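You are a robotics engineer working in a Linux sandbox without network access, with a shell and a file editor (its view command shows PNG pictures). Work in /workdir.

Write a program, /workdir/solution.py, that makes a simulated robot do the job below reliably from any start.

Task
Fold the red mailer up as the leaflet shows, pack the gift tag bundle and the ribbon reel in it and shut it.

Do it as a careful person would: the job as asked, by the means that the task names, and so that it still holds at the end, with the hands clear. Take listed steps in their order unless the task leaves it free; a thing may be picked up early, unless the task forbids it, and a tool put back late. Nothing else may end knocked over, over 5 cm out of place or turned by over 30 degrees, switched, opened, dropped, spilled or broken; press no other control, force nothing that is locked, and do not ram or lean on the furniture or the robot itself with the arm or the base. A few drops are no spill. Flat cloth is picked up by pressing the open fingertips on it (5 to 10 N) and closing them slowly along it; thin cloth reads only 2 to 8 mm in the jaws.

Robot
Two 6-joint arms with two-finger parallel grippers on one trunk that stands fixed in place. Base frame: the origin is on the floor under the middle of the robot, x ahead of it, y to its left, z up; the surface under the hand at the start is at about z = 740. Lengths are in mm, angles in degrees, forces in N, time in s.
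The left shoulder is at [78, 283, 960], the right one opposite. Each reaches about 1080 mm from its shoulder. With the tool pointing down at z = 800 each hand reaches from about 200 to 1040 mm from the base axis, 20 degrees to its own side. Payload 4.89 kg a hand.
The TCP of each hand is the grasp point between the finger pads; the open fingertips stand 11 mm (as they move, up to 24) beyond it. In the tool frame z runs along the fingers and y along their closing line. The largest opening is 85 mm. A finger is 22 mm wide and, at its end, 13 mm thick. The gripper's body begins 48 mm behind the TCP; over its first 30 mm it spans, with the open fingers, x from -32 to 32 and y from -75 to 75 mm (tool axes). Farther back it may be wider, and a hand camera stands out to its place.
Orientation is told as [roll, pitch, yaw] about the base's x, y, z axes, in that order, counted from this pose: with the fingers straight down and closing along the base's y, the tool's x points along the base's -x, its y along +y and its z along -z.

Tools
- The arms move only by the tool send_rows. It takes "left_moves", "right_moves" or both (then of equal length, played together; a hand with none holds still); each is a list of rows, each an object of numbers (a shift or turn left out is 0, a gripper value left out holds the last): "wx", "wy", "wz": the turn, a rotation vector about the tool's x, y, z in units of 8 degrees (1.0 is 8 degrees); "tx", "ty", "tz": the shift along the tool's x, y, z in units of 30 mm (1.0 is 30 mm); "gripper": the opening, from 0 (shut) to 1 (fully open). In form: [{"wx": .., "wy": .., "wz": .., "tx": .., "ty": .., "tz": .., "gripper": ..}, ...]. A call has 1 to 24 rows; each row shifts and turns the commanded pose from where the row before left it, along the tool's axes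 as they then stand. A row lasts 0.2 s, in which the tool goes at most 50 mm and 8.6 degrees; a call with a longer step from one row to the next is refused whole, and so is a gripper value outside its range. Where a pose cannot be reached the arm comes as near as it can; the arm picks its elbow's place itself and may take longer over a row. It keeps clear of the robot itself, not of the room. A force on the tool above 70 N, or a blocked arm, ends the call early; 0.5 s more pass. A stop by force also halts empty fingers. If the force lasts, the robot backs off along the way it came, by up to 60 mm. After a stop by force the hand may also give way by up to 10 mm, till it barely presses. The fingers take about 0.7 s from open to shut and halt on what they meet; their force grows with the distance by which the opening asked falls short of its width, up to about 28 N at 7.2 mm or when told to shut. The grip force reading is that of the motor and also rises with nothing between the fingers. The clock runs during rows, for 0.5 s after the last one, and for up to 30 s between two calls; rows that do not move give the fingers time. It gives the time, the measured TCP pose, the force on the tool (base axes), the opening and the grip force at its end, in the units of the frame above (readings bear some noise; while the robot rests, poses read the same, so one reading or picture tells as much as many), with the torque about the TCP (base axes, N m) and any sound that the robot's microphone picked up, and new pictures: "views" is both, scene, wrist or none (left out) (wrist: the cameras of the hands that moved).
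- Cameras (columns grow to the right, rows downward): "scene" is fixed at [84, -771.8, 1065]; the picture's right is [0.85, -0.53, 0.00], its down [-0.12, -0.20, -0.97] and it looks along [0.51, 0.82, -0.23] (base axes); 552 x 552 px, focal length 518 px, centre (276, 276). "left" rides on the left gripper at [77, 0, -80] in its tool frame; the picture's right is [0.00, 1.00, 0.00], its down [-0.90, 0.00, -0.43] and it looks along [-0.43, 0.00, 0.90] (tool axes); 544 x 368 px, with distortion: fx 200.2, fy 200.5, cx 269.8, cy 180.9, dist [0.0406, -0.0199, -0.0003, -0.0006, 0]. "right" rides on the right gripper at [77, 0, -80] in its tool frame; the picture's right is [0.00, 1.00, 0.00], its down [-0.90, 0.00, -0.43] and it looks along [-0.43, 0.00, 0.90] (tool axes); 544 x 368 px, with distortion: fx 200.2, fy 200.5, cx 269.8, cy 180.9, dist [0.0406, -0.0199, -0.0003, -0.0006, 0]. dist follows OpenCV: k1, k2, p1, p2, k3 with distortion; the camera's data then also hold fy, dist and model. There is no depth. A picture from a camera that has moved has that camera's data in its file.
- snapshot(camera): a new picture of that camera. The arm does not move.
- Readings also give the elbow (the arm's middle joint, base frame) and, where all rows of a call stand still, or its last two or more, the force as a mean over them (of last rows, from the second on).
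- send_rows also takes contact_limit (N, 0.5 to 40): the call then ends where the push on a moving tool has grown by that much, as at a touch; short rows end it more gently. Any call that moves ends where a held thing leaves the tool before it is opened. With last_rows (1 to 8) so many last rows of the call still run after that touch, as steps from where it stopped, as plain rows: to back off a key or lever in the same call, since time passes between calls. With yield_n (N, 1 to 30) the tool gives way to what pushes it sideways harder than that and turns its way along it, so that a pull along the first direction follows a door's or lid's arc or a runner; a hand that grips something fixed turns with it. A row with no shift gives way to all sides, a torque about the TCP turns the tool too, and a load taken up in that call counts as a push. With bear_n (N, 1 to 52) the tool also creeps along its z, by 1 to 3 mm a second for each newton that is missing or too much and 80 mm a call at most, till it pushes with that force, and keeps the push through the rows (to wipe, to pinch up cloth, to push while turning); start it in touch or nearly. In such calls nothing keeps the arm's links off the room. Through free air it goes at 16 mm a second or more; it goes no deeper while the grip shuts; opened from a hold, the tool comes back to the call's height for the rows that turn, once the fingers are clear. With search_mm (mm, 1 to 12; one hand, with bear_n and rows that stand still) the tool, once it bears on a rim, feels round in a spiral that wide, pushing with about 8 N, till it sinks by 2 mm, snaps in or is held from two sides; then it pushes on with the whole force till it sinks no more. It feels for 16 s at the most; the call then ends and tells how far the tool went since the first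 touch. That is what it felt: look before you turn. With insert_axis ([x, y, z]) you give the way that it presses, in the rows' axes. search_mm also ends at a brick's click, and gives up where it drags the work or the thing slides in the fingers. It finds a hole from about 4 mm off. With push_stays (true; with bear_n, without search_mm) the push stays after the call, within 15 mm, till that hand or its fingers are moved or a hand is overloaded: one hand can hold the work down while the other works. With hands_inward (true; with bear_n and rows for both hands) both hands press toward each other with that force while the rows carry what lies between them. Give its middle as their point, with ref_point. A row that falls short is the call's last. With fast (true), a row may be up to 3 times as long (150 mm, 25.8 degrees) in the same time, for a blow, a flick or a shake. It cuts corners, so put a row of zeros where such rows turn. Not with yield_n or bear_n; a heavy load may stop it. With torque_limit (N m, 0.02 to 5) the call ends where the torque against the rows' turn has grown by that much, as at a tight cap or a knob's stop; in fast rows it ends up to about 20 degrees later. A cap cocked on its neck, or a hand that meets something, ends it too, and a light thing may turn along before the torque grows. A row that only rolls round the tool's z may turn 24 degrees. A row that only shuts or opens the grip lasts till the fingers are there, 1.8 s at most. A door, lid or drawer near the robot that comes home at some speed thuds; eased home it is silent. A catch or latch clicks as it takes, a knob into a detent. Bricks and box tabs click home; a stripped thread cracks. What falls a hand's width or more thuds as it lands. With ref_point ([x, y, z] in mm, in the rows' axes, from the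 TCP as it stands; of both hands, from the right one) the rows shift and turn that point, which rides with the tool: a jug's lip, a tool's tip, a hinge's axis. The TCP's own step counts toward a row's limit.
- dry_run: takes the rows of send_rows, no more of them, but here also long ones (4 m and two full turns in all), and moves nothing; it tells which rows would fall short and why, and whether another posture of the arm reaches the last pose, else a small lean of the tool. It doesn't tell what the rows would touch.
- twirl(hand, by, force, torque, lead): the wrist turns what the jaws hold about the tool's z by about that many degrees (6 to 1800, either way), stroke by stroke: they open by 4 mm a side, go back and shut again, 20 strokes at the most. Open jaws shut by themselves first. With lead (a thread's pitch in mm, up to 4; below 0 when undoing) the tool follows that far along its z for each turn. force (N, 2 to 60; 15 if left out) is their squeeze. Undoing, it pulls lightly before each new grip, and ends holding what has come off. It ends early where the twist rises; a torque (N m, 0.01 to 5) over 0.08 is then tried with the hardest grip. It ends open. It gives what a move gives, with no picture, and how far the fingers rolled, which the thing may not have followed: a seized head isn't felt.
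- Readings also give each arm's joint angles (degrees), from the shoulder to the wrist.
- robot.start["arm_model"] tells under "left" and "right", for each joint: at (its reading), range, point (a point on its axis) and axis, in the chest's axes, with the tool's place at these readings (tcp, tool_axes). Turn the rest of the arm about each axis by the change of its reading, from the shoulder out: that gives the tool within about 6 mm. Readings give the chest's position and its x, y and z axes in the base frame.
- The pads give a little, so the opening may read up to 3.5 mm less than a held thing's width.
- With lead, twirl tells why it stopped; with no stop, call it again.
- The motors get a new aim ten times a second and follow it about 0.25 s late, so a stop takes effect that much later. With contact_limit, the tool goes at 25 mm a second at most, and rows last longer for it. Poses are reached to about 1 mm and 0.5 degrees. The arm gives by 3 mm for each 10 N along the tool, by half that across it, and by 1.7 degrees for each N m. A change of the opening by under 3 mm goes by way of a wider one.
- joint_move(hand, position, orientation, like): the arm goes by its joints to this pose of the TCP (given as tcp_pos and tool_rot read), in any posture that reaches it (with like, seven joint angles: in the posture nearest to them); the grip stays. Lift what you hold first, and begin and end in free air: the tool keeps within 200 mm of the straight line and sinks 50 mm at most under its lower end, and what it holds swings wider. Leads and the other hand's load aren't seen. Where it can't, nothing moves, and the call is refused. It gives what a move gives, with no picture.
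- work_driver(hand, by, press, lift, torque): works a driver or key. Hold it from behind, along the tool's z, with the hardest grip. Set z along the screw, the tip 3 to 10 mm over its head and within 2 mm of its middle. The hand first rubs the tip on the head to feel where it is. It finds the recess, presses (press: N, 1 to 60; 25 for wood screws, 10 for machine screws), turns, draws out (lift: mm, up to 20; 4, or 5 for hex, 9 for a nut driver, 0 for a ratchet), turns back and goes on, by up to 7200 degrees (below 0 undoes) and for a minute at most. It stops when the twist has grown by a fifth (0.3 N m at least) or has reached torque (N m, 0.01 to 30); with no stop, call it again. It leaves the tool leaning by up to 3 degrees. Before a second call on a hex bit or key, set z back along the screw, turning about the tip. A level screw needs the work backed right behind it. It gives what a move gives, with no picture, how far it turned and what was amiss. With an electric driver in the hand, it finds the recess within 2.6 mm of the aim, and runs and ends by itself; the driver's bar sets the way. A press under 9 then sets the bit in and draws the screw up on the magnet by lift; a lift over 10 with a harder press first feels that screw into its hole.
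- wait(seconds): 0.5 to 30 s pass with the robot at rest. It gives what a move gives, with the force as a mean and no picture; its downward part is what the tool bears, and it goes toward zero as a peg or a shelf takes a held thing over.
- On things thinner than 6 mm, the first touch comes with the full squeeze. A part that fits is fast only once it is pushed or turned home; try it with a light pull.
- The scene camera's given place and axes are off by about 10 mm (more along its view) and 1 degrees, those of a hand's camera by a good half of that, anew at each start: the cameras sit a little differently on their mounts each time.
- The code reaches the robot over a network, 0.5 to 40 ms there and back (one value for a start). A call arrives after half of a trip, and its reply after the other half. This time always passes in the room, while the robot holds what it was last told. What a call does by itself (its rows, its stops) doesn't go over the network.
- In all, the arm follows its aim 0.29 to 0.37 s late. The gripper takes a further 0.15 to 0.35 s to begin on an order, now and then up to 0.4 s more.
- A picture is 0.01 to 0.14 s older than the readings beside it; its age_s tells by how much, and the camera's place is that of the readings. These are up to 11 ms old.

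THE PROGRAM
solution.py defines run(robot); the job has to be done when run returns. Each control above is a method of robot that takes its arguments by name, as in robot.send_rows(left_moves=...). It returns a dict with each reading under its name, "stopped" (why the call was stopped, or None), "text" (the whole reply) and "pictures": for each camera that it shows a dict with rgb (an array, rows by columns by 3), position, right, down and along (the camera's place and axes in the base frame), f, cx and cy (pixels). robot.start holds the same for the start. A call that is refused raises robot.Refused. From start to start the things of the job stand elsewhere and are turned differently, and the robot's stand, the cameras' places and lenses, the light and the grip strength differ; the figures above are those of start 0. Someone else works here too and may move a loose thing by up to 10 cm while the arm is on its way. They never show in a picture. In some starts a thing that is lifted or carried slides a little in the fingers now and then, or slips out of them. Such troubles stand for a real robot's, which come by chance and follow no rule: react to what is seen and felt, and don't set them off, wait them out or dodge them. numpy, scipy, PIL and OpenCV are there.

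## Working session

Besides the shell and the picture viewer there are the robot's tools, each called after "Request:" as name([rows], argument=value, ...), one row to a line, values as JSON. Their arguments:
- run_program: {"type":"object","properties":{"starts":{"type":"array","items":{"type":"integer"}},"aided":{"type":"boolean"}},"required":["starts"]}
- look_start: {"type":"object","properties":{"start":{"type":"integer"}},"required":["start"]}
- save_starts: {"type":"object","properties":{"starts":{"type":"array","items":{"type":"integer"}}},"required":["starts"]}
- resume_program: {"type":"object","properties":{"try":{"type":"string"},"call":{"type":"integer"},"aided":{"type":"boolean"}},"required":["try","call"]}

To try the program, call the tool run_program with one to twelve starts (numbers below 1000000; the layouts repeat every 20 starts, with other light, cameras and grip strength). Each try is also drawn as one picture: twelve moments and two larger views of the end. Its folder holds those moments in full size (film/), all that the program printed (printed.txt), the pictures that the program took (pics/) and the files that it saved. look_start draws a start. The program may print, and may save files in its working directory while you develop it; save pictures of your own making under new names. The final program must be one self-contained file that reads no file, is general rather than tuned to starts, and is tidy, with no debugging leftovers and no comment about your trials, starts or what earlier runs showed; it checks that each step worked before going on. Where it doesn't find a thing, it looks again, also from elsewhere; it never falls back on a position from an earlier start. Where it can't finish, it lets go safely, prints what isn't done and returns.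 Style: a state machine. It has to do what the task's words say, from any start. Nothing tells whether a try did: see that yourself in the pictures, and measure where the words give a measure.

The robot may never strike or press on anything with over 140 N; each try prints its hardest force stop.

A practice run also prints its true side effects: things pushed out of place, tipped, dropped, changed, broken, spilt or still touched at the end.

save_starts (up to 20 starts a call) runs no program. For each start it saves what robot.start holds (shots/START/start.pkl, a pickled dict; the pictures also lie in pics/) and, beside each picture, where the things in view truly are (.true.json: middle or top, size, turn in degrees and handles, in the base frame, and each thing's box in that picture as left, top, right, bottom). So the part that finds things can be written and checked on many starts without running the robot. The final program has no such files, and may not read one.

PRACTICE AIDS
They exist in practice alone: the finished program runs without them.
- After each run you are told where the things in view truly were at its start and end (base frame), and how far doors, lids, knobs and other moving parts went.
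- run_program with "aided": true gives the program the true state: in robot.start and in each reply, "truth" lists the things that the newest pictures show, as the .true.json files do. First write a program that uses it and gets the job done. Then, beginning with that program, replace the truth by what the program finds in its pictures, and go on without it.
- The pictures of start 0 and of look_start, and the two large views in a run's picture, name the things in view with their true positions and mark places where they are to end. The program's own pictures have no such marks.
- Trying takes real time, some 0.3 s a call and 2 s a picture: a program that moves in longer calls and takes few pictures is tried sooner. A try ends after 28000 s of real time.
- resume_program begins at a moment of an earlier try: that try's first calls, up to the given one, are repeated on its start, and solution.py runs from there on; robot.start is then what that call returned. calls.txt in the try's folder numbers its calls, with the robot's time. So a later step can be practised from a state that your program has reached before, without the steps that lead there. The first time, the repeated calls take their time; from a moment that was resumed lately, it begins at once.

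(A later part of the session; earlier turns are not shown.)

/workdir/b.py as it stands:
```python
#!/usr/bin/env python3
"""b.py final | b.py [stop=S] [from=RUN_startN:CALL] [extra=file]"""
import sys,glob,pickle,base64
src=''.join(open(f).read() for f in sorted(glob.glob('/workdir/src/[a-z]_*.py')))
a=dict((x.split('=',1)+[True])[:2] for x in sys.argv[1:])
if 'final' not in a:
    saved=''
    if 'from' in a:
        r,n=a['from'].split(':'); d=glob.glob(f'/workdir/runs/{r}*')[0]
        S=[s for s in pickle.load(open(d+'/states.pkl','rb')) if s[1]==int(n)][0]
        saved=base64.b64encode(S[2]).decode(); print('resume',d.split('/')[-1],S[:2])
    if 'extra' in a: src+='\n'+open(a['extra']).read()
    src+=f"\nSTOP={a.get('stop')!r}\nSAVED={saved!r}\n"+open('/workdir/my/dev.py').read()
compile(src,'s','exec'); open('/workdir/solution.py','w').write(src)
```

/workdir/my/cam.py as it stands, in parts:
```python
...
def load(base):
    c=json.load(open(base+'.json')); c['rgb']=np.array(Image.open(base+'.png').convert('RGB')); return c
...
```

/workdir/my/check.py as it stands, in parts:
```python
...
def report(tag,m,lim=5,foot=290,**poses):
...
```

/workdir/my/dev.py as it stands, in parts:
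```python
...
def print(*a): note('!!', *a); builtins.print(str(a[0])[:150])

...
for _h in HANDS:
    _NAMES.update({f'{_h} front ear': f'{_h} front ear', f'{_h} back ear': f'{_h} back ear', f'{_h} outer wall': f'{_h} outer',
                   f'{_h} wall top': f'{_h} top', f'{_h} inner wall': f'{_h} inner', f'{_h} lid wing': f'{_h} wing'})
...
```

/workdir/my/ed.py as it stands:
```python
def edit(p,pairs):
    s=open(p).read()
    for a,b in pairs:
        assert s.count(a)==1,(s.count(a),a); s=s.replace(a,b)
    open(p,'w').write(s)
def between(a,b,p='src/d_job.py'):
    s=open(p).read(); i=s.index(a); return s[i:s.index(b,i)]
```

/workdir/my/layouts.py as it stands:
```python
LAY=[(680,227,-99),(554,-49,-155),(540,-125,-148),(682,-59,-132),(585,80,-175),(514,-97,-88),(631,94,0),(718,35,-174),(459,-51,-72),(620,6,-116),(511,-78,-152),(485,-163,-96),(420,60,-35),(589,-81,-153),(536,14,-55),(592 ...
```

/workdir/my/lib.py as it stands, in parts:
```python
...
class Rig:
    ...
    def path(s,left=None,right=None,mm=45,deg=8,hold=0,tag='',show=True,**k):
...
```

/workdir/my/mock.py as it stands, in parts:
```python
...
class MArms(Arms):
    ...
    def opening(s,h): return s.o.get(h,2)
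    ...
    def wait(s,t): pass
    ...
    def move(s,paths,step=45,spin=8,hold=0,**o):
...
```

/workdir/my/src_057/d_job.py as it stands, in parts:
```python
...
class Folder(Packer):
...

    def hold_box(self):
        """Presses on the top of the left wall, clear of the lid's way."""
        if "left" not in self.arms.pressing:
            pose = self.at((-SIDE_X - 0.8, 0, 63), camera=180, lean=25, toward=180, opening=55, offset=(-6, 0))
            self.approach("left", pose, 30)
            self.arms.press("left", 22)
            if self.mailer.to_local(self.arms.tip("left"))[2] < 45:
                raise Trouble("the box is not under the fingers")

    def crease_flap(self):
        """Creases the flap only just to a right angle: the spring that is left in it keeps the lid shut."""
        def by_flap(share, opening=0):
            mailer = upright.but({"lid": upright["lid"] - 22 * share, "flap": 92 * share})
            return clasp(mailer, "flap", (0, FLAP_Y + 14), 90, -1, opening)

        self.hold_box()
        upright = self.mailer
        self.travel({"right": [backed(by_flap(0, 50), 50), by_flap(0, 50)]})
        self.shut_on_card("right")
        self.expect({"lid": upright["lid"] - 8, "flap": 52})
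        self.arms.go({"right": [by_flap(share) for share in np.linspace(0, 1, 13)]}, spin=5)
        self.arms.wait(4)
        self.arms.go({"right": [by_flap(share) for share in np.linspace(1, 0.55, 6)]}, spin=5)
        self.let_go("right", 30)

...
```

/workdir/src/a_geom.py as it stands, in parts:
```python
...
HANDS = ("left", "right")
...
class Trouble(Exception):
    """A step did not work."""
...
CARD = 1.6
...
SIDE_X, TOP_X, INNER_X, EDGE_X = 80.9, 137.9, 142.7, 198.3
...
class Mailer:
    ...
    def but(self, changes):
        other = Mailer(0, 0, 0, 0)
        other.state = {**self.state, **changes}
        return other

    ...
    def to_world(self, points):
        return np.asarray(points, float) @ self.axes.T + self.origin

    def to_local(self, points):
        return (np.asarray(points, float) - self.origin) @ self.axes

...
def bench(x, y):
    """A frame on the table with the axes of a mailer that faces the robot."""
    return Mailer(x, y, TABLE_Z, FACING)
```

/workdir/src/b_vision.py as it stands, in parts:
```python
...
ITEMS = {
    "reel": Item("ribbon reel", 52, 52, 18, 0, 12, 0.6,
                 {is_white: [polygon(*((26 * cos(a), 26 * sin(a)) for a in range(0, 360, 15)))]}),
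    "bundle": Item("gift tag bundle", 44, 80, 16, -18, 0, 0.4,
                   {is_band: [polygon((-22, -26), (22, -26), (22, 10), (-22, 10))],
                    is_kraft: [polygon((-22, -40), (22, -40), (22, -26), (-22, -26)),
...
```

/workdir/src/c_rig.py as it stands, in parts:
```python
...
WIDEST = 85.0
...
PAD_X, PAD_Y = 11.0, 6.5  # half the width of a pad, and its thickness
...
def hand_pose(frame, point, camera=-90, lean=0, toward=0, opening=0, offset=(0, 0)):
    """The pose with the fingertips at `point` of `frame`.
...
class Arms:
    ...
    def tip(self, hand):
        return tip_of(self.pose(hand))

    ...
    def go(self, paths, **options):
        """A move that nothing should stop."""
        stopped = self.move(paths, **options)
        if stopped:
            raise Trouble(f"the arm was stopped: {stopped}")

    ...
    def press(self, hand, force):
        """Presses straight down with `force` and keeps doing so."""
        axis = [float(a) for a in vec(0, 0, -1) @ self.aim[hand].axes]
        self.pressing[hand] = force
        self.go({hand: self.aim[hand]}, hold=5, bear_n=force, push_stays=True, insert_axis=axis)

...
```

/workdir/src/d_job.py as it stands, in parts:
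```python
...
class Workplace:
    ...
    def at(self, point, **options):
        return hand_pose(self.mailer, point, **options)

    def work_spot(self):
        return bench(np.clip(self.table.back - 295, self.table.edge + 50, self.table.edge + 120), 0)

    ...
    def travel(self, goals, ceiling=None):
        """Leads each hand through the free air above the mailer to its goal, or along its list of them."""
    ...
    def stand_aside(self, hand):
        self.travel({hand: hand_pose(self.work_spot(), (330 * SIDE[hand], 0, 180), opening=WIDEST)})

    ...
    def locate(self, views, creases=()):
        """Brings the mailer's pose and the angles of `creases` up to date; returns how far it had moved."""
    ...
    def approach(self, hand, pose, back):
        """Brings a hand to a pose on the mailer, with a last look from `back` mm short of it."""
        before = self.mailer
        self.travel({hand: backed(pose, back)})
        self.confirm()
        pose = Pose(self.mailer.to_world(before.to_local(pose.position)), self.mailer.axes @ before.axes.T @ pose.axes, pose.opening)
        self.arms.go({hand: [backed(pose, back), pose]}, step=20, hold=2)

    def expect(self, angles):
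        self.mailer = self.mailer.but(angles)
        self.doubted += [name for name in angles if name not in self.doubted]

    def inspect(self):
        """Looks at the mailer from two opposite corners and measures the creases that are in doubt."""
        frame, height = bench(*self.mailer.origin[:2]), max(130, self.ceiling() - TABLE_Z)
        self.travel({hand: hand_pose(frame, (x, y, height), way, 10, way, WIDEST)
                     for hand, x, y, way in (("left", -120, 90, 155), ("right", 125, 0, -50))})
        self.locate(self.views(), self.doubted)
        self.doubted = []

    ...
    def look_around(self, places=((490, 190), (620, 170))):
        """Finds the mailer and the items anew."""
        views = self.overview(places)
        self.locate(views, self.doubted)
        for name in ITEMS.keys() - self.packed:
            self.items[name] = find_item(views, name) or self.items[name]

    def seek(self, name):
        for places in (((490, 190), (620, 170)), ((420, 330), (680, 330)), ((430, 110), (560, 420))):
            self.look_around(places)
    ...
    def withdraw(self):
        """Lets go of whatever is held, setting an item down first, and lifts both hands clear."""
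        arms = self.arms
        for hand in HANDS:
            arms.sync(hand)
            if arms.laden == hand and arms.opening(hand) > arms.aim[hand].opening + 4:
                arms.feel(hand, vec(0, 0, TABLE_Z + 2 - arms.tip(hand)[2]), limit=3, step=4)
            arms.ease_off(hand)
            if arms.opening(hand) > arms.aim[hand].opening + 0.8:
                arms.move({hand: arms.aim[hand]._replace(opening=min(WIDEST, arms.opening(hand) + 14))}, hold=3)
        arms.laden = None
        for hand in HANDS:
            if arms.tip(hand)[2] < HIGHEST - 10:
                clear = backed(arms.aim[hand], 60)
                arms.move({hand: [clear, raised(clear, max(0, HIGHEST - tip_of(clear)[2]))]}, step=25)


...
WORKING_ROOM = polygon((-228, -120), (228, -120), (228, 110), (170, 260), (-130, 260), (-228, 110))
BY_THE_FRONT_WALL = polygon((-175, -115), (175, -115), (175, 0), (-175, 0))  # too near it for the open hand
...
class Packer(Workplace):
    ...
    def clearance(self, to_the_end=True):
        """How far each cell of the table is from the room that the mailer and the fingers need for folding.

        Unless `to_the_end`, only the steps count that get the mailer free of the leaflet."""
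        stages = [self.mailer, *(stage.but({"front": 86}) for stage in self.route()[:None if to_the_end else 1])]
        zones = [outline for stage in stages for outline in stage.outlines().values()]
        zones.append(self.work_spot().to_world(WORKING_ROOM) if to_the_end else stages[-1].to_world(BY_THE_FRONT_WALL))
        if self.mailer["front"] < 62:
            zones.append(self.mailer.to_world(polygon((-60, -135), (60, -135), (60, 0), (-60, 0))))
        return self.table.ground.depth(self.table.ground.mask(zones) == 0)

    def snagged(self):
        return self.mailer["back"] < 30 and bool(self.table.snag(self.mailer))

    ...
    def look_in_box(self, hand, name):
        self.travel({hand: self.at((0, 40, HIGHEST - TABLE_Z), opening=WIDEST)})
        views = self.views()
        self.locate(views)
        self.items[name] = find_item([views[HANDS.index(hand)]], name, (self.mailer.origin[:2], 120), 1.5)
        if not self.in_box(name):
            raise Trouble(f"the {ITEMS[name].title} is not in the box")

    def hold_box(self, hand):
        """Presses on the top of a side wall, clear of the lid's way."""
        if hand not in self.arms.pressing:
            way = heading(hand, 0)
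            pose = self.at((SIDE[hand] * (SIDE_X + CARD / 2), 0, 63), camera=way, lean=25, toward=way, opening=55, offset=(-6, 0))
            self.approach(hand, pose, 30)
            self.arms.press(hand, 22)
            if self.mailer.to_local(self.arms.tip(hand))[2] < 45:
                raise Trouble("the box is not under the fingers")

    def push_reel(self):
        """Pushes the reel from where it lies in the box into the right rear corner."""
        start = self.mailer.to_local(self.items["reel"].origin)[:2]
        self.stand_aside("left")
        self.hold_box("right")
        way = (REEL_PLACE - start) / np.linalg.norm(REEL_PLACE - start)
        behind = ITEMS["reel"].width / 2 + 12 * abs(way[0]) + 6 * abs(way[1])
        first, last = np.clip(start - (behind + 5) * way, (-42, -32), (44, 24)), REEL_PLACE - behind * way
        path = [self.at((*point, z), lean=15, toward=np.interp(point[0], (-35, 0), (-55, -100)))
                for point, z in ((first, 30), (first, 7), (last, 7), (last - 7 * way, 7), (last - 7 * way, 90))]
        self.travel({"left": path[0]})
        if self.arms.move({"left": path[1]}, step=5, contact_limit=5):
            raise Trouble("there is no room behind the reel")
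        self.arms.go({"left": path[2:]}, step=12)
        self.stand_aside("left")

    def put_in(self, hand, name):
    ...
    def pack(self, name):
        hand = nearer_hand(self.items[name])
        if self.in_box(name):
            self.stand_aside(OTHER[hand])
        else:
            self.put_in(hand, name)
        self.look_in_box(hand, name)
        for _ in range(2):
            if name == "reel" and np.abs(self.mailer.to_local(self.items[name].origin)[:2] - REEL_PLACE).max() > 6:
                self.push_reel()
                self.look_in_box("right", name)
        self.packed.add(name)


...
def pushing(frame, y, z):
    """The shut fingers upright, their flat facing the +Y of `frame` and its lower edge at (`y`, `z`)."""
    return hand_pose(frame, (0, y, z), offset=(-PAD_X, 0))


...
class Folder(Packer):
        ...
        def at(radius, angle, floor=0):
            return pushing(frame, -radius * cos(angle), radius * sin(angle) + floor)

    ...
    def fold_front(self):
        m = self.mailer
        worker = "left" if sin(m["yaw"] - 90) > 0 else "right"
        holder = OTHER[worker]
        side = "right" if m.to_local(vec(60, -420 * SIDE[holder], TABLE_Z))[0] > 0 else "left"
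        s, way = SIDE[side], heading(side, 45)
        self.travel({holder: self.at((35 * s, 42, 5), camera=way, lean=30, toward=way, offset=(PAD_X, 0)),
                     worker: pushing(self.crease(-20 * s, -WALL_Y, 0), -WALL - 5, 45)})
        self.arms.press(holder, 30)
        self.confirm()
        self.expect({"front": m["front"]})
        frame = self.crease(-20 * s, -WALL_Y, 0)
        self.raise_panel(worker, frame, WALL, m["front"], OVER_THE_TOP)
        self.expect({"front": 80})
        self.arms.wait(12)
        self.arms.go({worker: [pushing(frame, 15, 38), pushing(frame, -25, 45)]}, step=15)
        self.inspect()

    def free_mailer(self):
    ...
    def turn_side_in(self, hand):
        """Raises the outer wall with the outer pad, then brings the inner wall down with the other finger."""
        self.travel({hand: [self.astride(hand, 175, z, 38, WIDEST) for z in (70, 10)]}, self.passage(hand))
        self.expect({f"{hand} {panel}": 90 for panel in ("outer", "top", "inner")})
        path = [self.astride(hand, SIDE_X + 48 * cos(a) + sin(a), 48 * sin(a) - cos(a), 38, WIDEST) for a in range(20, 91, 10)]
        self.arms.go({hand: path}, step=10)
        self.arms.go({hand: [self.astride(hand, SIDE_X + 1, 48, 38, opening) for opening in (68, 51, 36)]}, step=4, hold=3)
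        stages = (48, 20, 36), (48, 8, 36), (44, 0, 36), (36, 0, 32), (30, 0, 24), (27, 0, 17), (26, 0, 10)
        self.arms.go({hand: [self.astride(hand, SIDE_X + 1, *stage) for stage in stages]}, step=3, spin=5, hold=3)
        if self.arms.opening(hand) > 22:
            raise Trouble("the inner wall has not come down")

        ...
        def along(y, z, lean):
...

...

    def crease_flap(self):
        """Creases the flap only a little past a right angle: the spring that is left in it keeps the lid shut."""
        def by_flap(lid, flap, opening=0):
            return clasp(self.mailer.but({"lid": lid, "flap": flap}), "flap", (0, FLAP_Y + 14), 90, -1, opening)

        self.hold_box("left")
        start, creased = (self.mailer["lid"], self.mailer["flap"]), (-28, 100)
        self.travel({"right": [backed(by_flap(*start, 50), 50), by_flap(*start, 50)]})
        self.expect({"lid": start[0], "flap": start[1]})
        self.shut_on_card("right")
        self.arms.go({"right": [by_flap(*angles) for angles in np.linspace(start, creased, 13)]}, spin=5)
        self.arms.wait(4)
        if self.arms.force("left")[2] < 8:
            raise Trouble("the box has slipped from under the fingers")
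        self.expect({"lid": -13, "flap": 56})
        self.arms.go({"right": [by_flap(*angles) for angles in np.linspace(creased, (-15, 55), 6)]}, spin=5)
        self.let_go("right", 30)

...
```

```bash
cd /workdir; ./S 060_start85 | cut -c1-400; ./L 060_start85 0 100 | grep -E "^==|^!!|M\[|LEAF|table|find|free_mailer" | cut -c1-150 | head -48; ./S 060_start80 | cut -c1-300
```

```text
--- runs/060_start85
survey@0 fold_front@12 free_mailer@29 !! free_mailer: the mailer has been moved recover@33 clear_away reel@44 free_mailer@58 fold_front@194 free_mailer@205 fold_front@328 free_mailer@339 fold_front@424 free_mailer@435 fold_front@570 !! Not done: free_mailer and the steps after it. TRUE LFE=-8 front=87 RFE=-8 lid=1 flap=3 

== survey at call 0
#1 3s travel<overview L(-285,-17,329.2)o85 R(94,-30,330.2)o85 M[517, -96, 741, -88, 0] BUN[454, 215, 748, -24, 0] REEL[391, -355, 749, 78, 0]
#4 5s travel<overview L(-263,111,330.1)o85 R(77,99,330.1)o85 LEAF[849, -128, 873, -82, 0]
#7 8s survey L(-123,45,160.2)o85 R(128,35,159.6)o85 M[520, -95, 741, -88, 0]
   find reel [ 396. -355.] -90 err [5. 0.] False
   find bundle [453. 212.] -117 err [-1. -3.] -3
   table 298.0 [[791.0, -348.0], [730.0, 64.0]] err(0.5,0.2,0.6)  {'left': array([ 1.4, -1.3, -1.7,  0.4,  0.3, -0.8]), 'right': array([-1.5, -6.1,  6
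== fold_front at call 12
#13 19s travel<fold_front L(-26,31,11.8)o0 R(23,-129,44.9)o0 M[525, -94, 741, -88, 0]
#17 23s pry<raise_panel R(18,-124,22.0)o0 M[527, -94, 741, -87, 0]
#21 32s pry<raise_panel R(18,-107,34.6)o0 F(-0.2,-6.8,2.7) front=36 M[529, -95, 741, -87, 0]
#26 54s ease_off<travel L(-30,28,13.6)o0 M[530, -97, 742, -86, 0]
#27 56s travel<inspect L(-118,98,129.7)o85 R(119,-14,130.8)o86 M[531, -99, 742, -85, 0]
== free_mailer at call 29
#30 60s travel<free_mailer R(1,207,9.8)o0 flap=2 M[532, -102, 742, -84, 0] LEAF[855, -109, 873, -76, 0]
#31 63s travel<approach L(-68,-61,56.5)o35 M[549, -130, 741, -76, 0]
!! free_mailer: the mailer has been moved
== recover at call 33
   find bundle [453. 212.] -117 err [-1. -3.] -3
   find reel [ 396. -355.] -90 err [5. 0.] False
== clear_away reel at call 44
   find reel [ 392.5 -355.5] -90 err [ 1.5 -0.5] False
   find reel [ 393.  -353.5] -90 err [2.  1.5] False
   find reel [ 440.  -400.5] -90 err [ 1.  -0.5] False
== free_mailer at call 58
#59 120s travel<free_mailer R(11,193,10.5)o0
#65 130s free_mailer L(-8,-52,8.0)o2 F(1.2,8.5,-0.4) lid=2 M[542, -131, 741, -75, 0] LEAF[848, -109, 873, -75, 0]
#66 132s free_mailer L(-7,-52,9.3)o2 F(3.3,25.2,-0.2) front=83 M[537, -131, 743, -75, 1] LEAF[843, -109, 873, -75, 0]
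#67 133s free_mailer L(-8,-53,9.4)o3 F(4.5,33.1,0.1) front=80 M[534, -131, 743, -75, 0] LEAF[840, -109, 873, -75, 0]
#68 134s free_mailer L(-7,-54,10.3)o5 F(4.8,36.7,-0.5) front=78 flap=3
#69 138s free_mailer L(-7,-55,10.5)o6 F(4.8,38.3,-0.4) M[532, -131, 744, -75, 1] LEAF[838, -109, 873, -75, 0]
#70 142s free_mailer L(-7,-55,10.6)o6 F(4.6,39.8,-0.4) front=75
#71 146s free_mailer L(-7,-55,10.5)o7 F(6.0,39.7,-0.4)
#72 150s free_mailer L(-7,-55,11.0)o8 F(6.1,40.7,-0.5)
#73 154s free_mailer L(-7,-56,10.0)o8 F(5.5,40.4,-0.5)
#74 157s free_mailer L(-7,-56,10.5)o8 F(3.9,41.4,-0.5) front=73
#75 161s free_mailer L(-7,-56,10.6)o8 F(4.3,41.0,-0.4)
#76 165s free_mailer L(-7,-56,10.6)o8 F(4.7,40.6,-0.3)
#77 169s free_mailer L(-7,-57,10.0)o9 F(6.2,41.5,-0.4) M[530, -131, 744, -75, 0]
#78 173s free_mailer L(-7,-57,10.0)o9 F(5.7,41.2,-0.4) LEAF[836, -108, 873, -75, 0]
#79 177s free_mailer L(-7,-57,10.0)o9 F(5.5,40.9,-0.3)
#80 180s free_mailer L(-7,-57,10.4)o10 F(4.3,41.7,-0.6)
#81 184s free_mailer L(-7,-57,10.3)o10 F(4.4,41.5,-0.5)
#82 188s free_mailer L(-7,-57,10.4)o10 F(4.5,41.3,-0.6)
#83 192s free_mailer L(-7,-57,10.4)o10 F(4.7,41.4,-0.3)
#84 196s free_mailer L(-7,-57,10.4)o10 F(4.8,41.2,-0.4)
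#85 200s free_mailer L(-7,-57,10.4)o10 F(4.9,41.2,-0.4)
#86 204s free_mailer L(-7,-57,10.4)o10 F(5.0,41.1,-0.5)
--- runs/060_start80
survey@0 clear_away bundle@12 clear_away bundle@25 clear_away bundle@38 clear_away bundle@51 clear_away bundle@64 !! Not done: clear_away bundle and the steps after it. TRUE  
```

```bash
cd /workdir; ./L 058_start85 0 70 | grep -E "^==|M\[|LEAF" | sed -E 's/ [LR]\([^)]*\)o[0-9]+//g; s/ (BUN|REEL)\[[^]]*\]//g' | cut -c1-120; grep -o "leaflet[^;]*" shots/5/*.true.json 2>/dev/null | head -3; python3 - <<'E'
import json,glob
for n in (0,5,15):
    for f in glob.glob(f'/workdir/shots/{n}/**/*.true.json',recursive=True):
        d=json.load(open(f)); d=d if isinstance(d,list) else d.get('things',d)
        for t in d:
            if 'leaflet' in str(t.get('name')) and 'mailer' in t['name']: print(n,{k:v for k,v in t.items() if k!='box'}); break
        else: continue
        break
E
```

```text
== survey at call 0
#1 3s travel<overview M[517, -96, 741, -88, 0]
#4 5s travel<overview LEAF[849, -128, 873, -82, 0]
#7 8s survey M[519, -95, 741, -88, 0]
#10 12s survey M[521, -95, 741, -88, 0]
== clear_away bundle at call 12
#13 18s travel<stand_aside M[524, -94, 741, -88, 0]
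#14 21s travel<sight M[526, -93, 741, -88, 0]
#18 26s pick<clear_away M[528, -93, 741, -88, 0]
#20 29s travel<carry M[530, -93, 741, -88, 0]
#22 34s set_down<clear_away M[532, -93, 741, -88, 0]
#24 38s travel<sight M[532, -95, 741, -88, 0]
== fold_front at call 25
#26 44s travel<fold_front M[533, -98, 741, -87, 0]
#27 46s press<fold_front F(-3.1,-4.9,21.1) M[535, -98, 741, -86, 0]
#32 52s pry<raise_panel F(0.2,-2.0,0.2) M[537, -99, 741, -85, 0]
#41 67s pry<raise_panel F(-0.0,-4.9,0.9) M[539, -100, 741, -85, 0]
#48 93s ease_off<travel M[540, -101, 741, -83, 0]
#49 96s travel<inspect M[541, -103, 741, -83, 0]
== clear_away reel at call 51
#52 102s travel<stand_aside M[542, -106, 741, -82, 0]
#55 109s pick<clear_away M[544, -109, 741, -81, 0]
#59 117s travel<carry M[546, -113, 741, -80, 0]
#60 123s set_down<clear_away M[547, -115, 741, -79, 0]
#62 127s set_down<clear_away M[549, -117, 741, -79, 0]
#64 130s travel<sight M[550, -120, 741, -78, 0]
== free_mailer at call 65
#66 134s travel<free_mailer M[552, -123, 741, -77, 0] LEAF[858, -106, 873, -77, 0]
== recover at call 69
15 {'name': 'mailer leaflet', 'centre': [862.0, -136.0, 873.0], 'size': [420.0, 193.0, 265.0], 'yaw': -102.0, 'tilt': 0, 'foot_top_z': [740.0, 1005.0]}
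```

```bash
cd /workdir; python3 - <<'E'
import sys; sys.path.insert(0,'my')
from ed import *
hold=between('    def hold_box(self, hand):','    def push_reel(')
new_hold='''    def hold_box(self):
        """Presses on the top of the left wall, clear of the lid's way."""
        if "left" not in self.arms.pressing:
            pose = self.at((-SIDE_X - CARD / 2, 0, 63), camera=180, lean=25, toward=180, opening=55, offset=(-6, 0))
            self.approach("left", pose, 30)
            self.arms.press("left", 22)
            if self.mailer.to_local(self.arms.tip("left"))[2] < 45:
                raise Trouble("the box is not under the fingers")

'''
edit('src/d_job.py',[(hold,''),('    def crease_flap(self):',new_hold+'    def crease_flap(self):')])
s=open('src/d_job.py').read().replace('self.hold_box("left")','self.hold_box()'); open('src/d_job.py','w').write(s)
edit('src/d_job.py',[
('''        """Pushes the reel from where it lies in the box into the right rear corner."""''',
 '''        """Pushes the reel into the right rear corner, while the right hand keeps the box from sliding along."""'''),
('''        self.stand_aside("left")
        self.hold_box("right")
''','''        stops = [self.at((SIDE_X + gap, -8, 22), lean=38, toward=0, offset=(0, -PAD_Y)) for gap in (75, 2)]
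        self.travel({"right": stops})
'''),
('''        self.arms.go({"left": path[2:]}, step=12)
        self.stand_aside("left")
''','''        self.arms.go({"left": path[2:]}, step=12)
        self.arms.go({"right": stops[0]})
'''),
('self.look_in_box("right", name)','self.look_in_box("left", name)'),
('''                self.push_reel()
''','''                self.stand_aside("left")
                self.push_reel()
'''),
('''            if arms.opening(hand) > arms.aim[hand].opening + 0.8:
                arms.move({hand: arms.aim[hand]._replace(opening=min(WIDEST, arms.opening(hand) + 14))}, hold=3)
''','''            if arms.opening(hand) > 0.8:
                arms.move({hand: arms.aim[hand]._replace(opening=min(WIDEST, arms.opening(hand) + 16))}, hold=5)
'''),
('''step=3, spin=5, hold=3)
        if self.arms.opening(hand) > 22:''','''step=3, spin=5, hold=5)
        if self.arms.opening(hand) > 35:'''),
('''        zones.append(self.work_spot().to_world(WORKING_ROOM) if to_the_end else stages[-1].to_world(BY_THE_FRONT_WALL))
''','''        if to_the_end:
            zones.append(self.work_spot().to_world(WORKING_ROOM))
        if self.snagged():
            zones.append(stages[1].to_world(BY_THE_FRONT_WALL))
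'''),
('''        self.arms.wait(12)
        self.arms.go({worker: [pushing(frame, 15, 38), pushing(frame, -25, 45)]}, step=15)
        self.inspect()
''','''        self.arms.wait(1 if self.snagged() else 12)
        self.arms.go({worker: [pushing(frame, 15, 38), pushing(frame, -25, 45)]}, step=15)
        if not self.snagged():
            self.inspect()
'''),
('''        self.locate(views, self.doubted)
        for name in ITEMS.keys()''','''        try:
            self.locate(views, self.doubted)
        except Trouble:
            self.expect({name: self.mailer[name] for name in ("lid", "flap", "back", "front", "left wing", "right wing")})
            self.locate(views, self.doubted)
        for name in ITEMS.keys()'''),
])
E
./b.py && for n in 11 12 5 0; do timeout 200 python3 my/t9.py $n 2>&1 | tail -3; done; sed -n 1,200p my/t9.py | head -90
```

```text
  File "src", line 1500, in step
  File "src", line 1394, in crease_flap
TypeError: MJob.hold_box() missing 1 required positional argument: 'h'
  File "src", line 1500, in step
  File "src", line 1394, in crease_flap
TypeError: MJob.hold_box() missing 1 required positional argument: 'h'
  File "src", line 1500, in step
  File "src", line 1394, in crease_flap
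TypeError: MJob.hold_box() missing 1 required positional argument: 'h'
  File "src", line 1500, in step
  File "src", line 1394, in crease_flap
TypeError: MJob.hold_box() missing 1 required positional argument: 'h'
exec(open('/workdir/my/mod.py').read()); exec(open('my/mock.py').read())
for n in map(int,sys.argv[1:]): mock(n)
```

```bash
cd /workdir; cat my/mock.py | cut -c1-220
```

```text
exec(open('/workdir/my/check.py').read()); exec(open('/workdir/my/layouts.py').read())
import sys
EDGE=dict(zip(range(10),(442,346,394,442,394,294,442,494,294,446))); BACK=dict(zip(range(10),(426,378,422,490,462,434,462,414,454,442)))
EDGE.update({10:366,11:370,12:350,13:394,14:394,15:446,16:438,17:438,18:350,19:422})
class MArms(Arms):
    def __init__(s,job):
        s.job=job; s.aim={'left':Pose(vec(560,351,982),DOWN,85.),'right':Pose(vec(559,-46,1057),DOWN,85.)}; s.pressing={}; s.sounds=''; s.laden=None
        s.q={h:ik(h,s.aim[h])[0] for h in HANDS}; s.C={h:cloud(h,s.aim[h],s.q[h]) for h in HANDS}; s.bad={}; s.o={}
    def pose(s,h): return s.aim[h]
    def opening(s,h): return s.o.get(h,2)
    def force(s,h): return -5*s.job.fr.axes[:,1] if hasattr(s.job,'fr') else vec(0,0,20.*(h in s.pressing))
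    def sync(s,h): pass
    def wait(s,t): pass
    def feel(s,h,shift,limit=0,step=0):
        d=min(-shift[2],max(0,tip_of(s.aim[h])[2]-740)); s.move({h:raised(s.aim[h],-d)})
    def note(s,k,v,extra=''):
        f=sys._getframe(2)
        while f.f_code.co_name in('move','go','travel','grip','feel','ease_off','press'): f=f.f_back
        k=f'{s.job.st}/{f.f_code.co_name}:{k}'
        if k not in s.bad or v<s.bad[k][0]: s.bad[k]=(v,extra)
    def move(s,paths,step=45,spin=8,hold=0,**o):
        P=s.plan(paths,max(step,45),max(spin,16)); s.sounds+='click'
        for i in range(1,len(next(iter(P.values())))):
            for h in P:
                p=P[h][i]; s.aim[h]=p; q,e=ik(h,p,s.q[h]); s.q[h]=q; s.C[h]=c=cloud(h,p,q)
                if e>1: s.note(h[0]+'IK',-e)
                if margin(h,q)<8: s.note(h[0]+'lim',margin(h,q),np.round(q).astype(int).tolist())
                if min(abs(q[4]),180-abs(q[4]))<20: s.note(h[0]+'sing',min(abs(q[4]),180-abs(q[4])))
                g=leaf_gap(c,s.job.table.back)
                if g[0]<25 and abs(p.position[1])<330: s.note(h[0]+'leaf',g[0],g[1])
                low=(c[0][:,2]-c[0][:,3])[-60:].min()-740
                if low<50: s.note(h[0]+'low',low)
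                tr=(np.linalg.norm(c[0][:,:2],axis=1)-c[0][:,3]).min()
                if tr<0: s.note(h[0]+'trunk',tr)
            g=arm_gap(*s.C.values())
            if g[0]<20: s.note('ARMS',g[0],g[1])
class T: pass
class MJob(Job):
    def views(s,hands=HANDS): return [None]*len(hands)
    def locate(s,v,c=()): return 0
    def sight(s,hand,name,spot): s.travel({hand: hand_pose(spot, (0, 50, 110), opening=WIDEST)}); return spot
    def pick(s,h,name): s.arms.o={h:ITEMS[name].width for h in HANDS}; s.cur=s.items[name]; return super().pick(h,name)
    def map_table(s,v): pass
    def set_down(s,h,n,g): super().set_down(h,n,g); s.arms.o={}; s.cur=Mailer(*(tip_of(g._replace(opening=44))[:2]),740,-90)
    def push_reel(s): super().push_reel(); s.cur=Mailer(*s.mailer.to_world((*REEL_PLACE,0)),-90)
    def pry(s,h,f,l,b): s.fr=f; super().pry(h,f,l,b); del s.fr; return True
    def hold_box(s,h):
        try: super().hold_box(h)
        except Trouble: pass
def mock(n,pose=None,until=None,edge=None,table=None):
    global find_item
    j=MJob.__new__(MJob); x,y,yaw=pose or LAY[n]; j.mailer=Mailer(x,y,740,yaw); j.locked=set(); j.swept=set(); j.lid_pressed=False; j.packed=set(); j.doubted=[]; j.st='survey'
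    find_item=lambda *a: j.cur
    t=j.table=T(); t.edge=edge or EDGE[n]; t.back=t.edge+BACK.get(n,400); t.ground=Ground(*WHOLE_TABLE,4,740); X,Y,_=np.moveaxis(t.ground.points,-1,0)
    Tr=truth(n); j.items={k:Mailer(*Tr[i.title]['centre'][:2],740,FACING+(wrap(2*Tr[i.title]['yaw'])/2 if k=='bundle' else 0)) for k,i in ITEMS.items()}
    t.room=t.ground.depth((X>t.edge)&(X<t.back)&(Y>min(-360,j.items['reel']['y']-30))&(Y<max(390,j.items['bundle']['y']+50)))
    t.snag=lambda m: None
    if table: j.table=table
    j.arms=MArms(j); j.overview(); frame=bench(*j.mailer.to_world((0,50,0))[:2])
    for x,y,camera,lean in ((125,-10,-90,10),(110,-20,-10,0)): j.arms.go({hand: hand_pose(frame,(x*s,y,160),heading(hand,camera),lean,90,WIDEST) for hand,s in SIDE.items()})
    o=''
    for i in range(30):
        st=j.next_state()
        if not st or st[0]==until: break
        j.st=st[0]+(st[1][0] if len(st)>1 else ''); j.step(*st)
        if st[0]=='clear_away': o+=f" {st[1]}>{j.items[st[1]].origin[:2].round().astype(int).tolist()}"
    print(n,LAY[n] if not pose else pose,o,'|',' '.join(f'{k}={v:.0f}{e}' for k,(v,e) in j.arms.bad.items()),flush=True)
```

```bash
cd /workdir; sed -i 's/def hold_box(s,h):/def hold_box(s):/; s/super().hold_box(h)/super().hold_box()/' my/mock.py; grep -n "^def \|^[A-Z_]* *=" my/check.py | cut -c1-200; grep -ln "hull" my/*.py | head; for n in 11 12 5 0; do timeout 200 python3 my/t9.py $n 2>&1 | tail -3; done
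```

```text
3:AM=pickle.load(open('/workdir/shots/17/start.pkl','rb'))['arm_model']
4:J=[0,1,3,4,5,6]
5:def fk(h,q):
11:def ik(h,pose,q=None):
22:def margin(h,q): 
24:def capsules(h,q):
28:def boxes(o):
36:def box_pts(b,d=6):
38:def box_dist(P,b):
41:PP={}
47:def ab(n): return n if ' ' not in n else n[0].upper()+n[n.index(' '):].replace(' ','_')
48:def near(pose,m,lim=6):
60:def cloud(h,pose,q):
65:def arm_gap(c1,c2):
67:def leaf_gap(c,foot):
69:Q={}
70:def report(tag,m,lim=5,foot=290,**poses):
84:def draw(m,poses,dirs=((-90,0),(0,0),(-90,90)),s=1.3,c=(0,20,70),size=520):
98:def A(m,**k):
106:def pushed(pose,m,name,start,stop=180):
11 (485, -163, -96)  bundle>[664, 260] | packr/push_reel:ARMS=7link/link
12 (420, 60, -35)  bundle>[392, 344] | packr/push_reel:ARMS=7link/link
5 (514, -97, -88)  bundle>[452, 296] | packr/push_reel:ARMS=7link/link
0 (680, 227, -99)  bundle>[492, 400] | packr/push_reel:ARMS=7link/link
```

```bash
cd /workdir; sed -n '24,84p' my/check.py | cut -c1-240
```

```text
def capsules(h,q):
    fr=fk(h,q)[2]; P=np.array(AM[h]['point'])+[0,0,960]; s=1 if h=='left' else -1; Y=vec(0,s,0)
    C=[('upper',1,P[1],P[3]-131*Y,56),('elbow',1,P[3]-170*Y,P[3],56),('fore',2,P[3],P[4],45),('w1',3,P[4]+15*Y,P[5]+30*Y,42),('w2',4,P[5]-vec(18,0,0),P[5]+vec(60,0,0),42),('w3',4,P[6]+vec(0,0,118),P[6]+vec(0,0,20),42)]
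    return [(n,fr[k][0]@a+fr[k][1],fr[k][0]@b+fr[k][1],r) for n,k,a,b,r in C]
def boxes(o):
    h=o/2; tz=tip_length(o); B=[]
    for s in(1,-1):
        B+=[('pad',(-11,11),(s*h,s*(h+6.5)),(tz-37.5,tz)),('back',(-7.5,7.5),(s*(h+6.5),s*(h+12.5)),(tz-39,tz-5.5)),
            ('lobe',(-13.5,13.5),(s*(h+5),s*(h+30)),(tz-55,tz-34)),('knuckle',(-19.5,19.5),(s*(h*.8+3),s*(h+18)),(tz-62,tz-42)),
            ('link',(-13.5,13.5),(s*45,s*(65+o*.12)),(-93,-48+o*.2))]
    B+=[('palm',(-20,20),(-40,40),(-60,-44)),('body',(-32,32),(-60,60),(-90,-55)),('cyl',(-38,38),(-38,38),(-150,-85)),('box',(-50,-30),(-20,20),(-115,-70)),('cam',(65,98),(-18,18),(-112,-73))]
    return [(n,np.array([sorted(x),sorted(y),sorted(z)])) for n,x,y,z in B]
def box_pts(b,d=6):
    g=[np.linspace(a,c,max(2,int((c-a)/d)+1)) for a,c in b]; return np.stack(np.meshgrid(*g),-1).reshape(-1,3)
def box_dist(P,b):
    q=np.abs(P-b.mean(1))-(b[:,1]-b[:,0])/2
    return np.linalg.norm(np.maximum(q,0),axis=-1)+np.minimum(q.max(-1),0)
PP={}
for n,(_,_,_,o) in PANELS.items():
    o=np.array(o,np.float32); lo,hi=o.min(0),o.max(0)
    G=[(x,y) for x in np.arange(lo[0],hi[0],2.5) for y in np.arange(lo[1],hi[1],2.5) if cv2.pointPolygonTest(o,(float(x),float(y)),False)>0]
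    G+=[tuple(p) for a,b in zip(o,np.roll(o,-1,0)) for p in np.linspace(a,b,int(np.linalg.norm(b-a)/1.5)+2)]
    PP[n]=np.c_[np.array(G),np.full(len(G),.8)]
def ab(n): return n if ' ' not in n else n[0].upper()+n[n.index(' '):].replace(' ','_')
def near(pose,m,lim=6):
    out={}; B=boxes(pose.opening)
    for n,(R,t) in m.frames().items():
        P=(PP[n]@R.T+t-pose.position)@pose.axes
        if np.linalg.norm(P,axis=1).min()>175: continue
        for k,b in B:
            d=box_dist(P,b).min()-.8
            if d<lim: out[k+':'+ab(n)]=min(d,out.get(k+':'+ab(n),99))
    for k,b in B:
        d=(box_pts(b,1e3)@pose.axes.T+pose.position)[:,2].min()-m['z']
        if d<lim: out[k+':table']=min(d,out.get(k+':table',99))
    return out
def cloud(h,pose,q):
    P=[np.c_[box_pts(b,12)@pose.axes.T+pose.position,np.zeros(len(box_pts(b,12)))] for k,b in boxes(pose.opening)]; N=sum([[k]*len(p) for (k,b),p in zip(boxes(pose.opening),P)],[])
    for n,a,b,r in capsules(h,q): P.append(np.c_[np.linspace(a,b,10),np.full(10,r)]); N+=[n]*10
    return np.vstack(P),N
from scipy.spatial.distance import cdist
def arm_gap(c1,c2):
    D=cdist(c1[0][:,:3],c2[0][:,:3])-c1[0][:,3:]-c2[0][:,3]; i,j=np.unravel_index(D.argmin(),D.shape); return D[i,j],c1[1][i]+'/'+c2[1][j]
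def leaf_gap(c,foot):
    P=c[0]; dx=P[:,0]-foot; dz=P[:,2]-740; t=np.clip(dx*.589+dz*.808,0,328); d=np.hypot(dx-t*.589,dz-t*.808)*np.where((dx*.808-dz*.589>0)&(t<328),-1,1)-P[:,3]; return d.min(),c[1][d.argmin()]
Q={}
def report(tag,m,lim=5,foot=290,**poses):
    o=f'{tag}:'; C={}
    for h,p in poses.items():
        q,e=ik(h,p,Q.get(h)); Q[h]=q; C[h]=cloud(h,p,q); n=near(p,m,lim)
        o+=f' [{h[0].upper()} '+' '.join(f'{k}={v:.0f}' for k,v in sorted(n.items(),key=lambda a:a[1])[:6])
        if e>1 or margin(h,q)<12 or min(abs(q[4]),180-abs(q[4]))<25: o+=f' IK e{e:.0f} q{np.round(q).astype(int).tolist()}'
        g=leaf_gap(C[h],m['x']+foot); low=(C[h][0][:,2]-C[h][0][:,3])[-60:].min()-740
        if g[0]<30: o+=f' leaf:{g[1]}={g[0]:.0f}'
        if low<70: o+=f' armlow={low:.0f}'
        o+=']'
    if len(C)==2:
        g=arm_gap(*C.values())
        if g[0]<45: o+=f' ARMS {g[1]}={g[0]:.0f}'
    print(o)
def draw(m,poses,dirs=((-90,0),(0,0),(-90,90)),s=1.3,c=(0,20,70),size=520):
```

```bash
cd /workdir; cat > my/t30.py <<'E'
exec(open('/workdir/my/mod.py').read()); exec(open('my/check.py').read())
A0={f'{h} {p}':90 for h in HANDS for p in('outer','top','inner','front ear','back ear')}
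for x in (410,600):
  m=bench(x,0).but({**A0,'front':86,'back':84,'lid':3,'right wing':30})
  at=lambda p,**k: hand_pose(m,p,**k)
  for lean,cam in ((45,-90),(50,-90)):
    stop=at((SIDE_X+2,-8,22),camera=cam,lean=lean,toward=0,offset=(0,-PAD_Y))
    for pt,z in (((-40,21),30),((-40,21),7),((5,21),7),((-2,21),7),((-2,21),90)):
        report(f'x{x} l{lean} {pt}{z}',m,8,left=at((*pt,z),lean=15,toward=np.interp(pt[0],(-35,0),(-55,-100))),right=stop)
E
python3 my/t30.py | head -12
```

```text
x410 l45 (-40, 21)30: [L ] [R pad:R_front_ear=-4 pad:R_outer=-4 back:R_front_ear=-3 back:R_outer=-3 back:R_inner=-2 pad:R_inner=-2] ARMS link/link=43
x410 l45 (-40, 21)7: [L pad:base=2 pad:table=4 back:base=7] [R pad:R_front_ear=-4 pad:R_outer=-4 back:R_front_ear=-3 back:R_outer=-3 back:R_inner=-2 pad:R_inner=-2] ARMS link/link=43
x410 l45 (5, 21)7: [L pad:base=3 pad:table=4] [R pad:R_front_ear=-4 pad:R_outer=-4 back:R_front_ear=-3 back:R_outer=-3 back:R_inner=-2 pad:R_inner=-2] ARMS link/lobe=15
x410 l45 (-2, 21)7: [L pad:base=3 pad:table=4] [R pad:R_front_ear=-4 pad:R_outer=-4 back:R_front_ear=-3 back:R_outer=-3 back:R_inner=-2 pad:R_inner=-2] ARMS link/lobe=21
x410 l45 (-2, 21)90: [L ] [R pad:R_front_ear=-4 pad:R_outer=-4 back:R_front_ear=-3 back:R_outer=-3 back:R_inner=-2 pad:R_inner=-2] ARMS link/link=41
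x410 l50 (-40, 21)30: [L ] [R pad:R_outer=-4 pad:R_front_ear=-4 back:R_outer=-3 back:R_front_ear=-3 back:R_inner=-1 pad:R_inner=-1]
x410 l50 (-40, 21)7: [L pad:base=2 pad:table=4 back:base=7] [R pad:R_outer=-4 pad:R_front_ear=-4 back:R_outer=-3 back:R_front_ear=-3 back:R_inner=-1 pad:R_inner=-1]
x410 l50 (5, 21)7: [L pad:base=3 pad:table=4] [R pad:R_outer=-4 pad:R_front_ear=-4 back:R_outer=-3 back:R_front_ear=-3 back:R_inner=-1 pad:R_inner=-1] ARMS link/lobe=19
x410 l50 (-2, 21)7: [L pad:base=3 pad:table=4] [R pad:R_outer=-4 pad:R_front_ear=-4 back:R_outer=-3 back:R_front_ear=-3 back:R_inner=-1 pad:R_inner=-1] ARMS link/lobe=25
x410 l50 (-2, 21)90: [L ] [R pad:R_outer=-4 pad:R_front_ear=-4 back:R_outer=-3 back:R_front_ear=-3 back:R_inner=-1 pad:R_inner=-1]
x600 l45 (-40, 21)30: [L ] [R pad:R_front_ear=-4 pad:R_outer=-4 back:R_front_ear=-3 back:R_outer=-3 back:R_inner=-2 pad:R_inner=-2] ARMS link/link=43
x600 l45 (-40, 21)7: [L pad:base=2 pad:table=4 back:base=7] [R pad:R_front_ear=-4 pad:R_outer=-4 back:R_front_ear=-3 back:R_outer=-3 back:R_inner=-2 pad:R_inner=-2] ARMS link/link=43
```

```bash
cd /workdir; cat > my/t30.py <<'E'
exec(open('/workdir/my/mod.py').read()); exec(open('my/check.py').read())
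A0={f'{h} {p}':90 for h in HANDS for p in('outer','top','inner','front ear','back ear')}
for x in (410,600):
  m=bench(x,0).but({**A0,'front':86,'back':84,'lid':3,'right wing':30})
  at=lambda p,**k: hand_pose(m,p,**k)
  for lean,cam in ((50,-90),):
    stop=at((SIDE_X+3,-4,25),camera=cam,lean=lean,toward=0,offset=(0,PAD_Y))
    for pt,z in (((-42,21),30),((-42,21),7),((-20,21),7),((5,21),7),((-2,21),7),((-2,21),50),((-2,21),90)):
        report(f'x{x} l{lean} {pt}{z}',m,9,left=at((*pt,z),lean=15,toward=np.interp(pt[0],(-35,0),(-55,-110))),right=stop)
    for g,z in((75,25),(75,100),(75,200),(40,25)): report('appr',m,12,right=at((SIDE_X+g,-4,z),camera=cam,lean=lean,toward=0,offset=(0,PAD_Y)))
E
python3 my/t30.py | cut -c1-200
```

```text
x410 l50 (-42, 21)30: [L ] [R pad:R_outer=2 back:R_outer=3 pad:R_front_ear=5 pad:R_back_ear=5 back:R_front_ear=5 back:R_back_ear=6]
x410 l50 (-42, 21)7: [L pad:base=2 pad:table=4 back:base=7 box:lid=8 lobe:L_inner=9 back:table=9] [R pad:R_outer=2 back:R_outer=3 pad:R_front_ear=5 pad:R_back_ear=5 back:R_front_ear=5 back:R_back_ear=
x410 l50 (-20, 21)7: [L pad:base=2 pad:table=4 back:base=8] [R pad:R_outer=2 back:R_outer=3 pad:R_front_ear=5 pad:R_back_ear=5 back:R_front_ear=5 back:R_back_ear=6]
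x410 l50 (5, 21)7: [L pad:base=2 pad:table=4 back:base=8] [R pad:R_outer=2 back:R_outer=3 pad:R_front_ear=5 pad:R_back_ear=5 back:R_front_ear=5 back:R_back_ear=6] ARMS link/lobe=35
x410 l50 (-2, 21)7: [L pad:base=2 pad:table=4 back:base=8] [R pad:R_outer=2 back:R_outer=3 pad:R_front_ear=5 pad:R_back_ear=5 back:R_front_ear=5 back:R_back_ear=6] ARMS link/lobe=40
x410 l50 (-2, 21)50: [L ] [R pad:R_outer=2 back:R_outer=3 pad:R_front_ear=5 pad:R_back_ear=5 back:R_front_ear=5 back:R_back_ear=6] ARMS link/link=45
x410 l50 (-2, 21)90: [L ] [R pad:R_outer=2 back:R_outer=3 pad:R_front_ear=5 pad:R_back_ear=5 back:R_front_ear=5 back:R_back_ear=6]
appr: [R ]
appr: [R ]
appr: [R ]
appr: [R ]
x600 l50 (-42, 21)30: [L ] [R pad:R_outer=2 back:R_outer=3 pad:R_front_ear=5 pad:R_back_ear=5 back:R_front_ear=5 back:R_back_ear=6]
x600 l50 (-42, 21)7: [L pad:base=2 pad:table=4 back:base=7 box:lid=8 lobe:L_inner=9 back:table=9] [R pad:R_outer=2 back:R_outer=3 pad:R_front_ear=5 pad:R_back_ear=5 back:R_front_ear=5 back:R_back_ear=
x600 l50 (-20, 21)7: [L pad:base=2 pad:table=4 back:base=8] [R pad:R_outer=2 back:R_outer=3 pad:R_front_ear=5 pad:R_back_ear=5 back:R_front_ear=5 back:R_back_ear=6]
x600 l50 (5, 21)7: [L pad:base=2 pad:table=4 back:base=8] [R pad:R_outer=2 back:R_outer=3 pad:R_front_ear=5 pad:R_back_ear=5 back:R_front_ear=5 back:R_back_ear=6] ARMS link/lobe=35
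x600 l50 (-2, 21)7: [L pad:base=2 pad:table=4 back:base=8] [R pad:R_outer=2 back:R_outer=3 pad:R_front_ear=5 pad:R_back_ear=5 back:R_front_ear=5 back:R_back_ear=6] ARMS link/lobe=40
x600 l50 (-2, 21)50: [L ] [R pad:R_outer=2 back:R_outer=3 pad:R_front_ear=5 pad:R_back_ear=5 back:R_front_ear=5 back:R_back_ear=6] ARMS link/link=45
x600 l50 (-2, 21)90: [L ] [R pad:R_outer=2 back:R_outer=3 pad:R_front_ear=5 pad:R_back_ear=5 back:R_front_ear=5 back:R_back_ear=6]
appr: [R ]
appr: [R ]
appr: [R ]
appr: [R ]
```

```bash
cd /workdir; python3 - <<'E'
import sys; sys.path.insert(0,'my')
from ed import *
edit('src/d_job.py',[
('''(SIDE_X + gap, -8, 22), lean=38, toward=0, offset=(0, -PAD_Y)) for gap in (75, 2)]''','''(SIDE_X + gap, -4, 25), lean=50, toward=0, offset=(0, PAD_Y)) for gap in (75, 2.5)]'''),
('(-55, -100)))','(-55, -110)))'),
('REEL_PLACE - behind * way','REEL_PLACE - (behind - 1) * way'),
])
E
./b.py && for n in 11 7; do timeout 200 python3 my/t9.py $n 2>&1 | tail -3; done
```

```text
11 (485, -163, -96)  bundle>[664, 260] | 
7 (718, 35, -174)  bundle>[708, 296] | 
```

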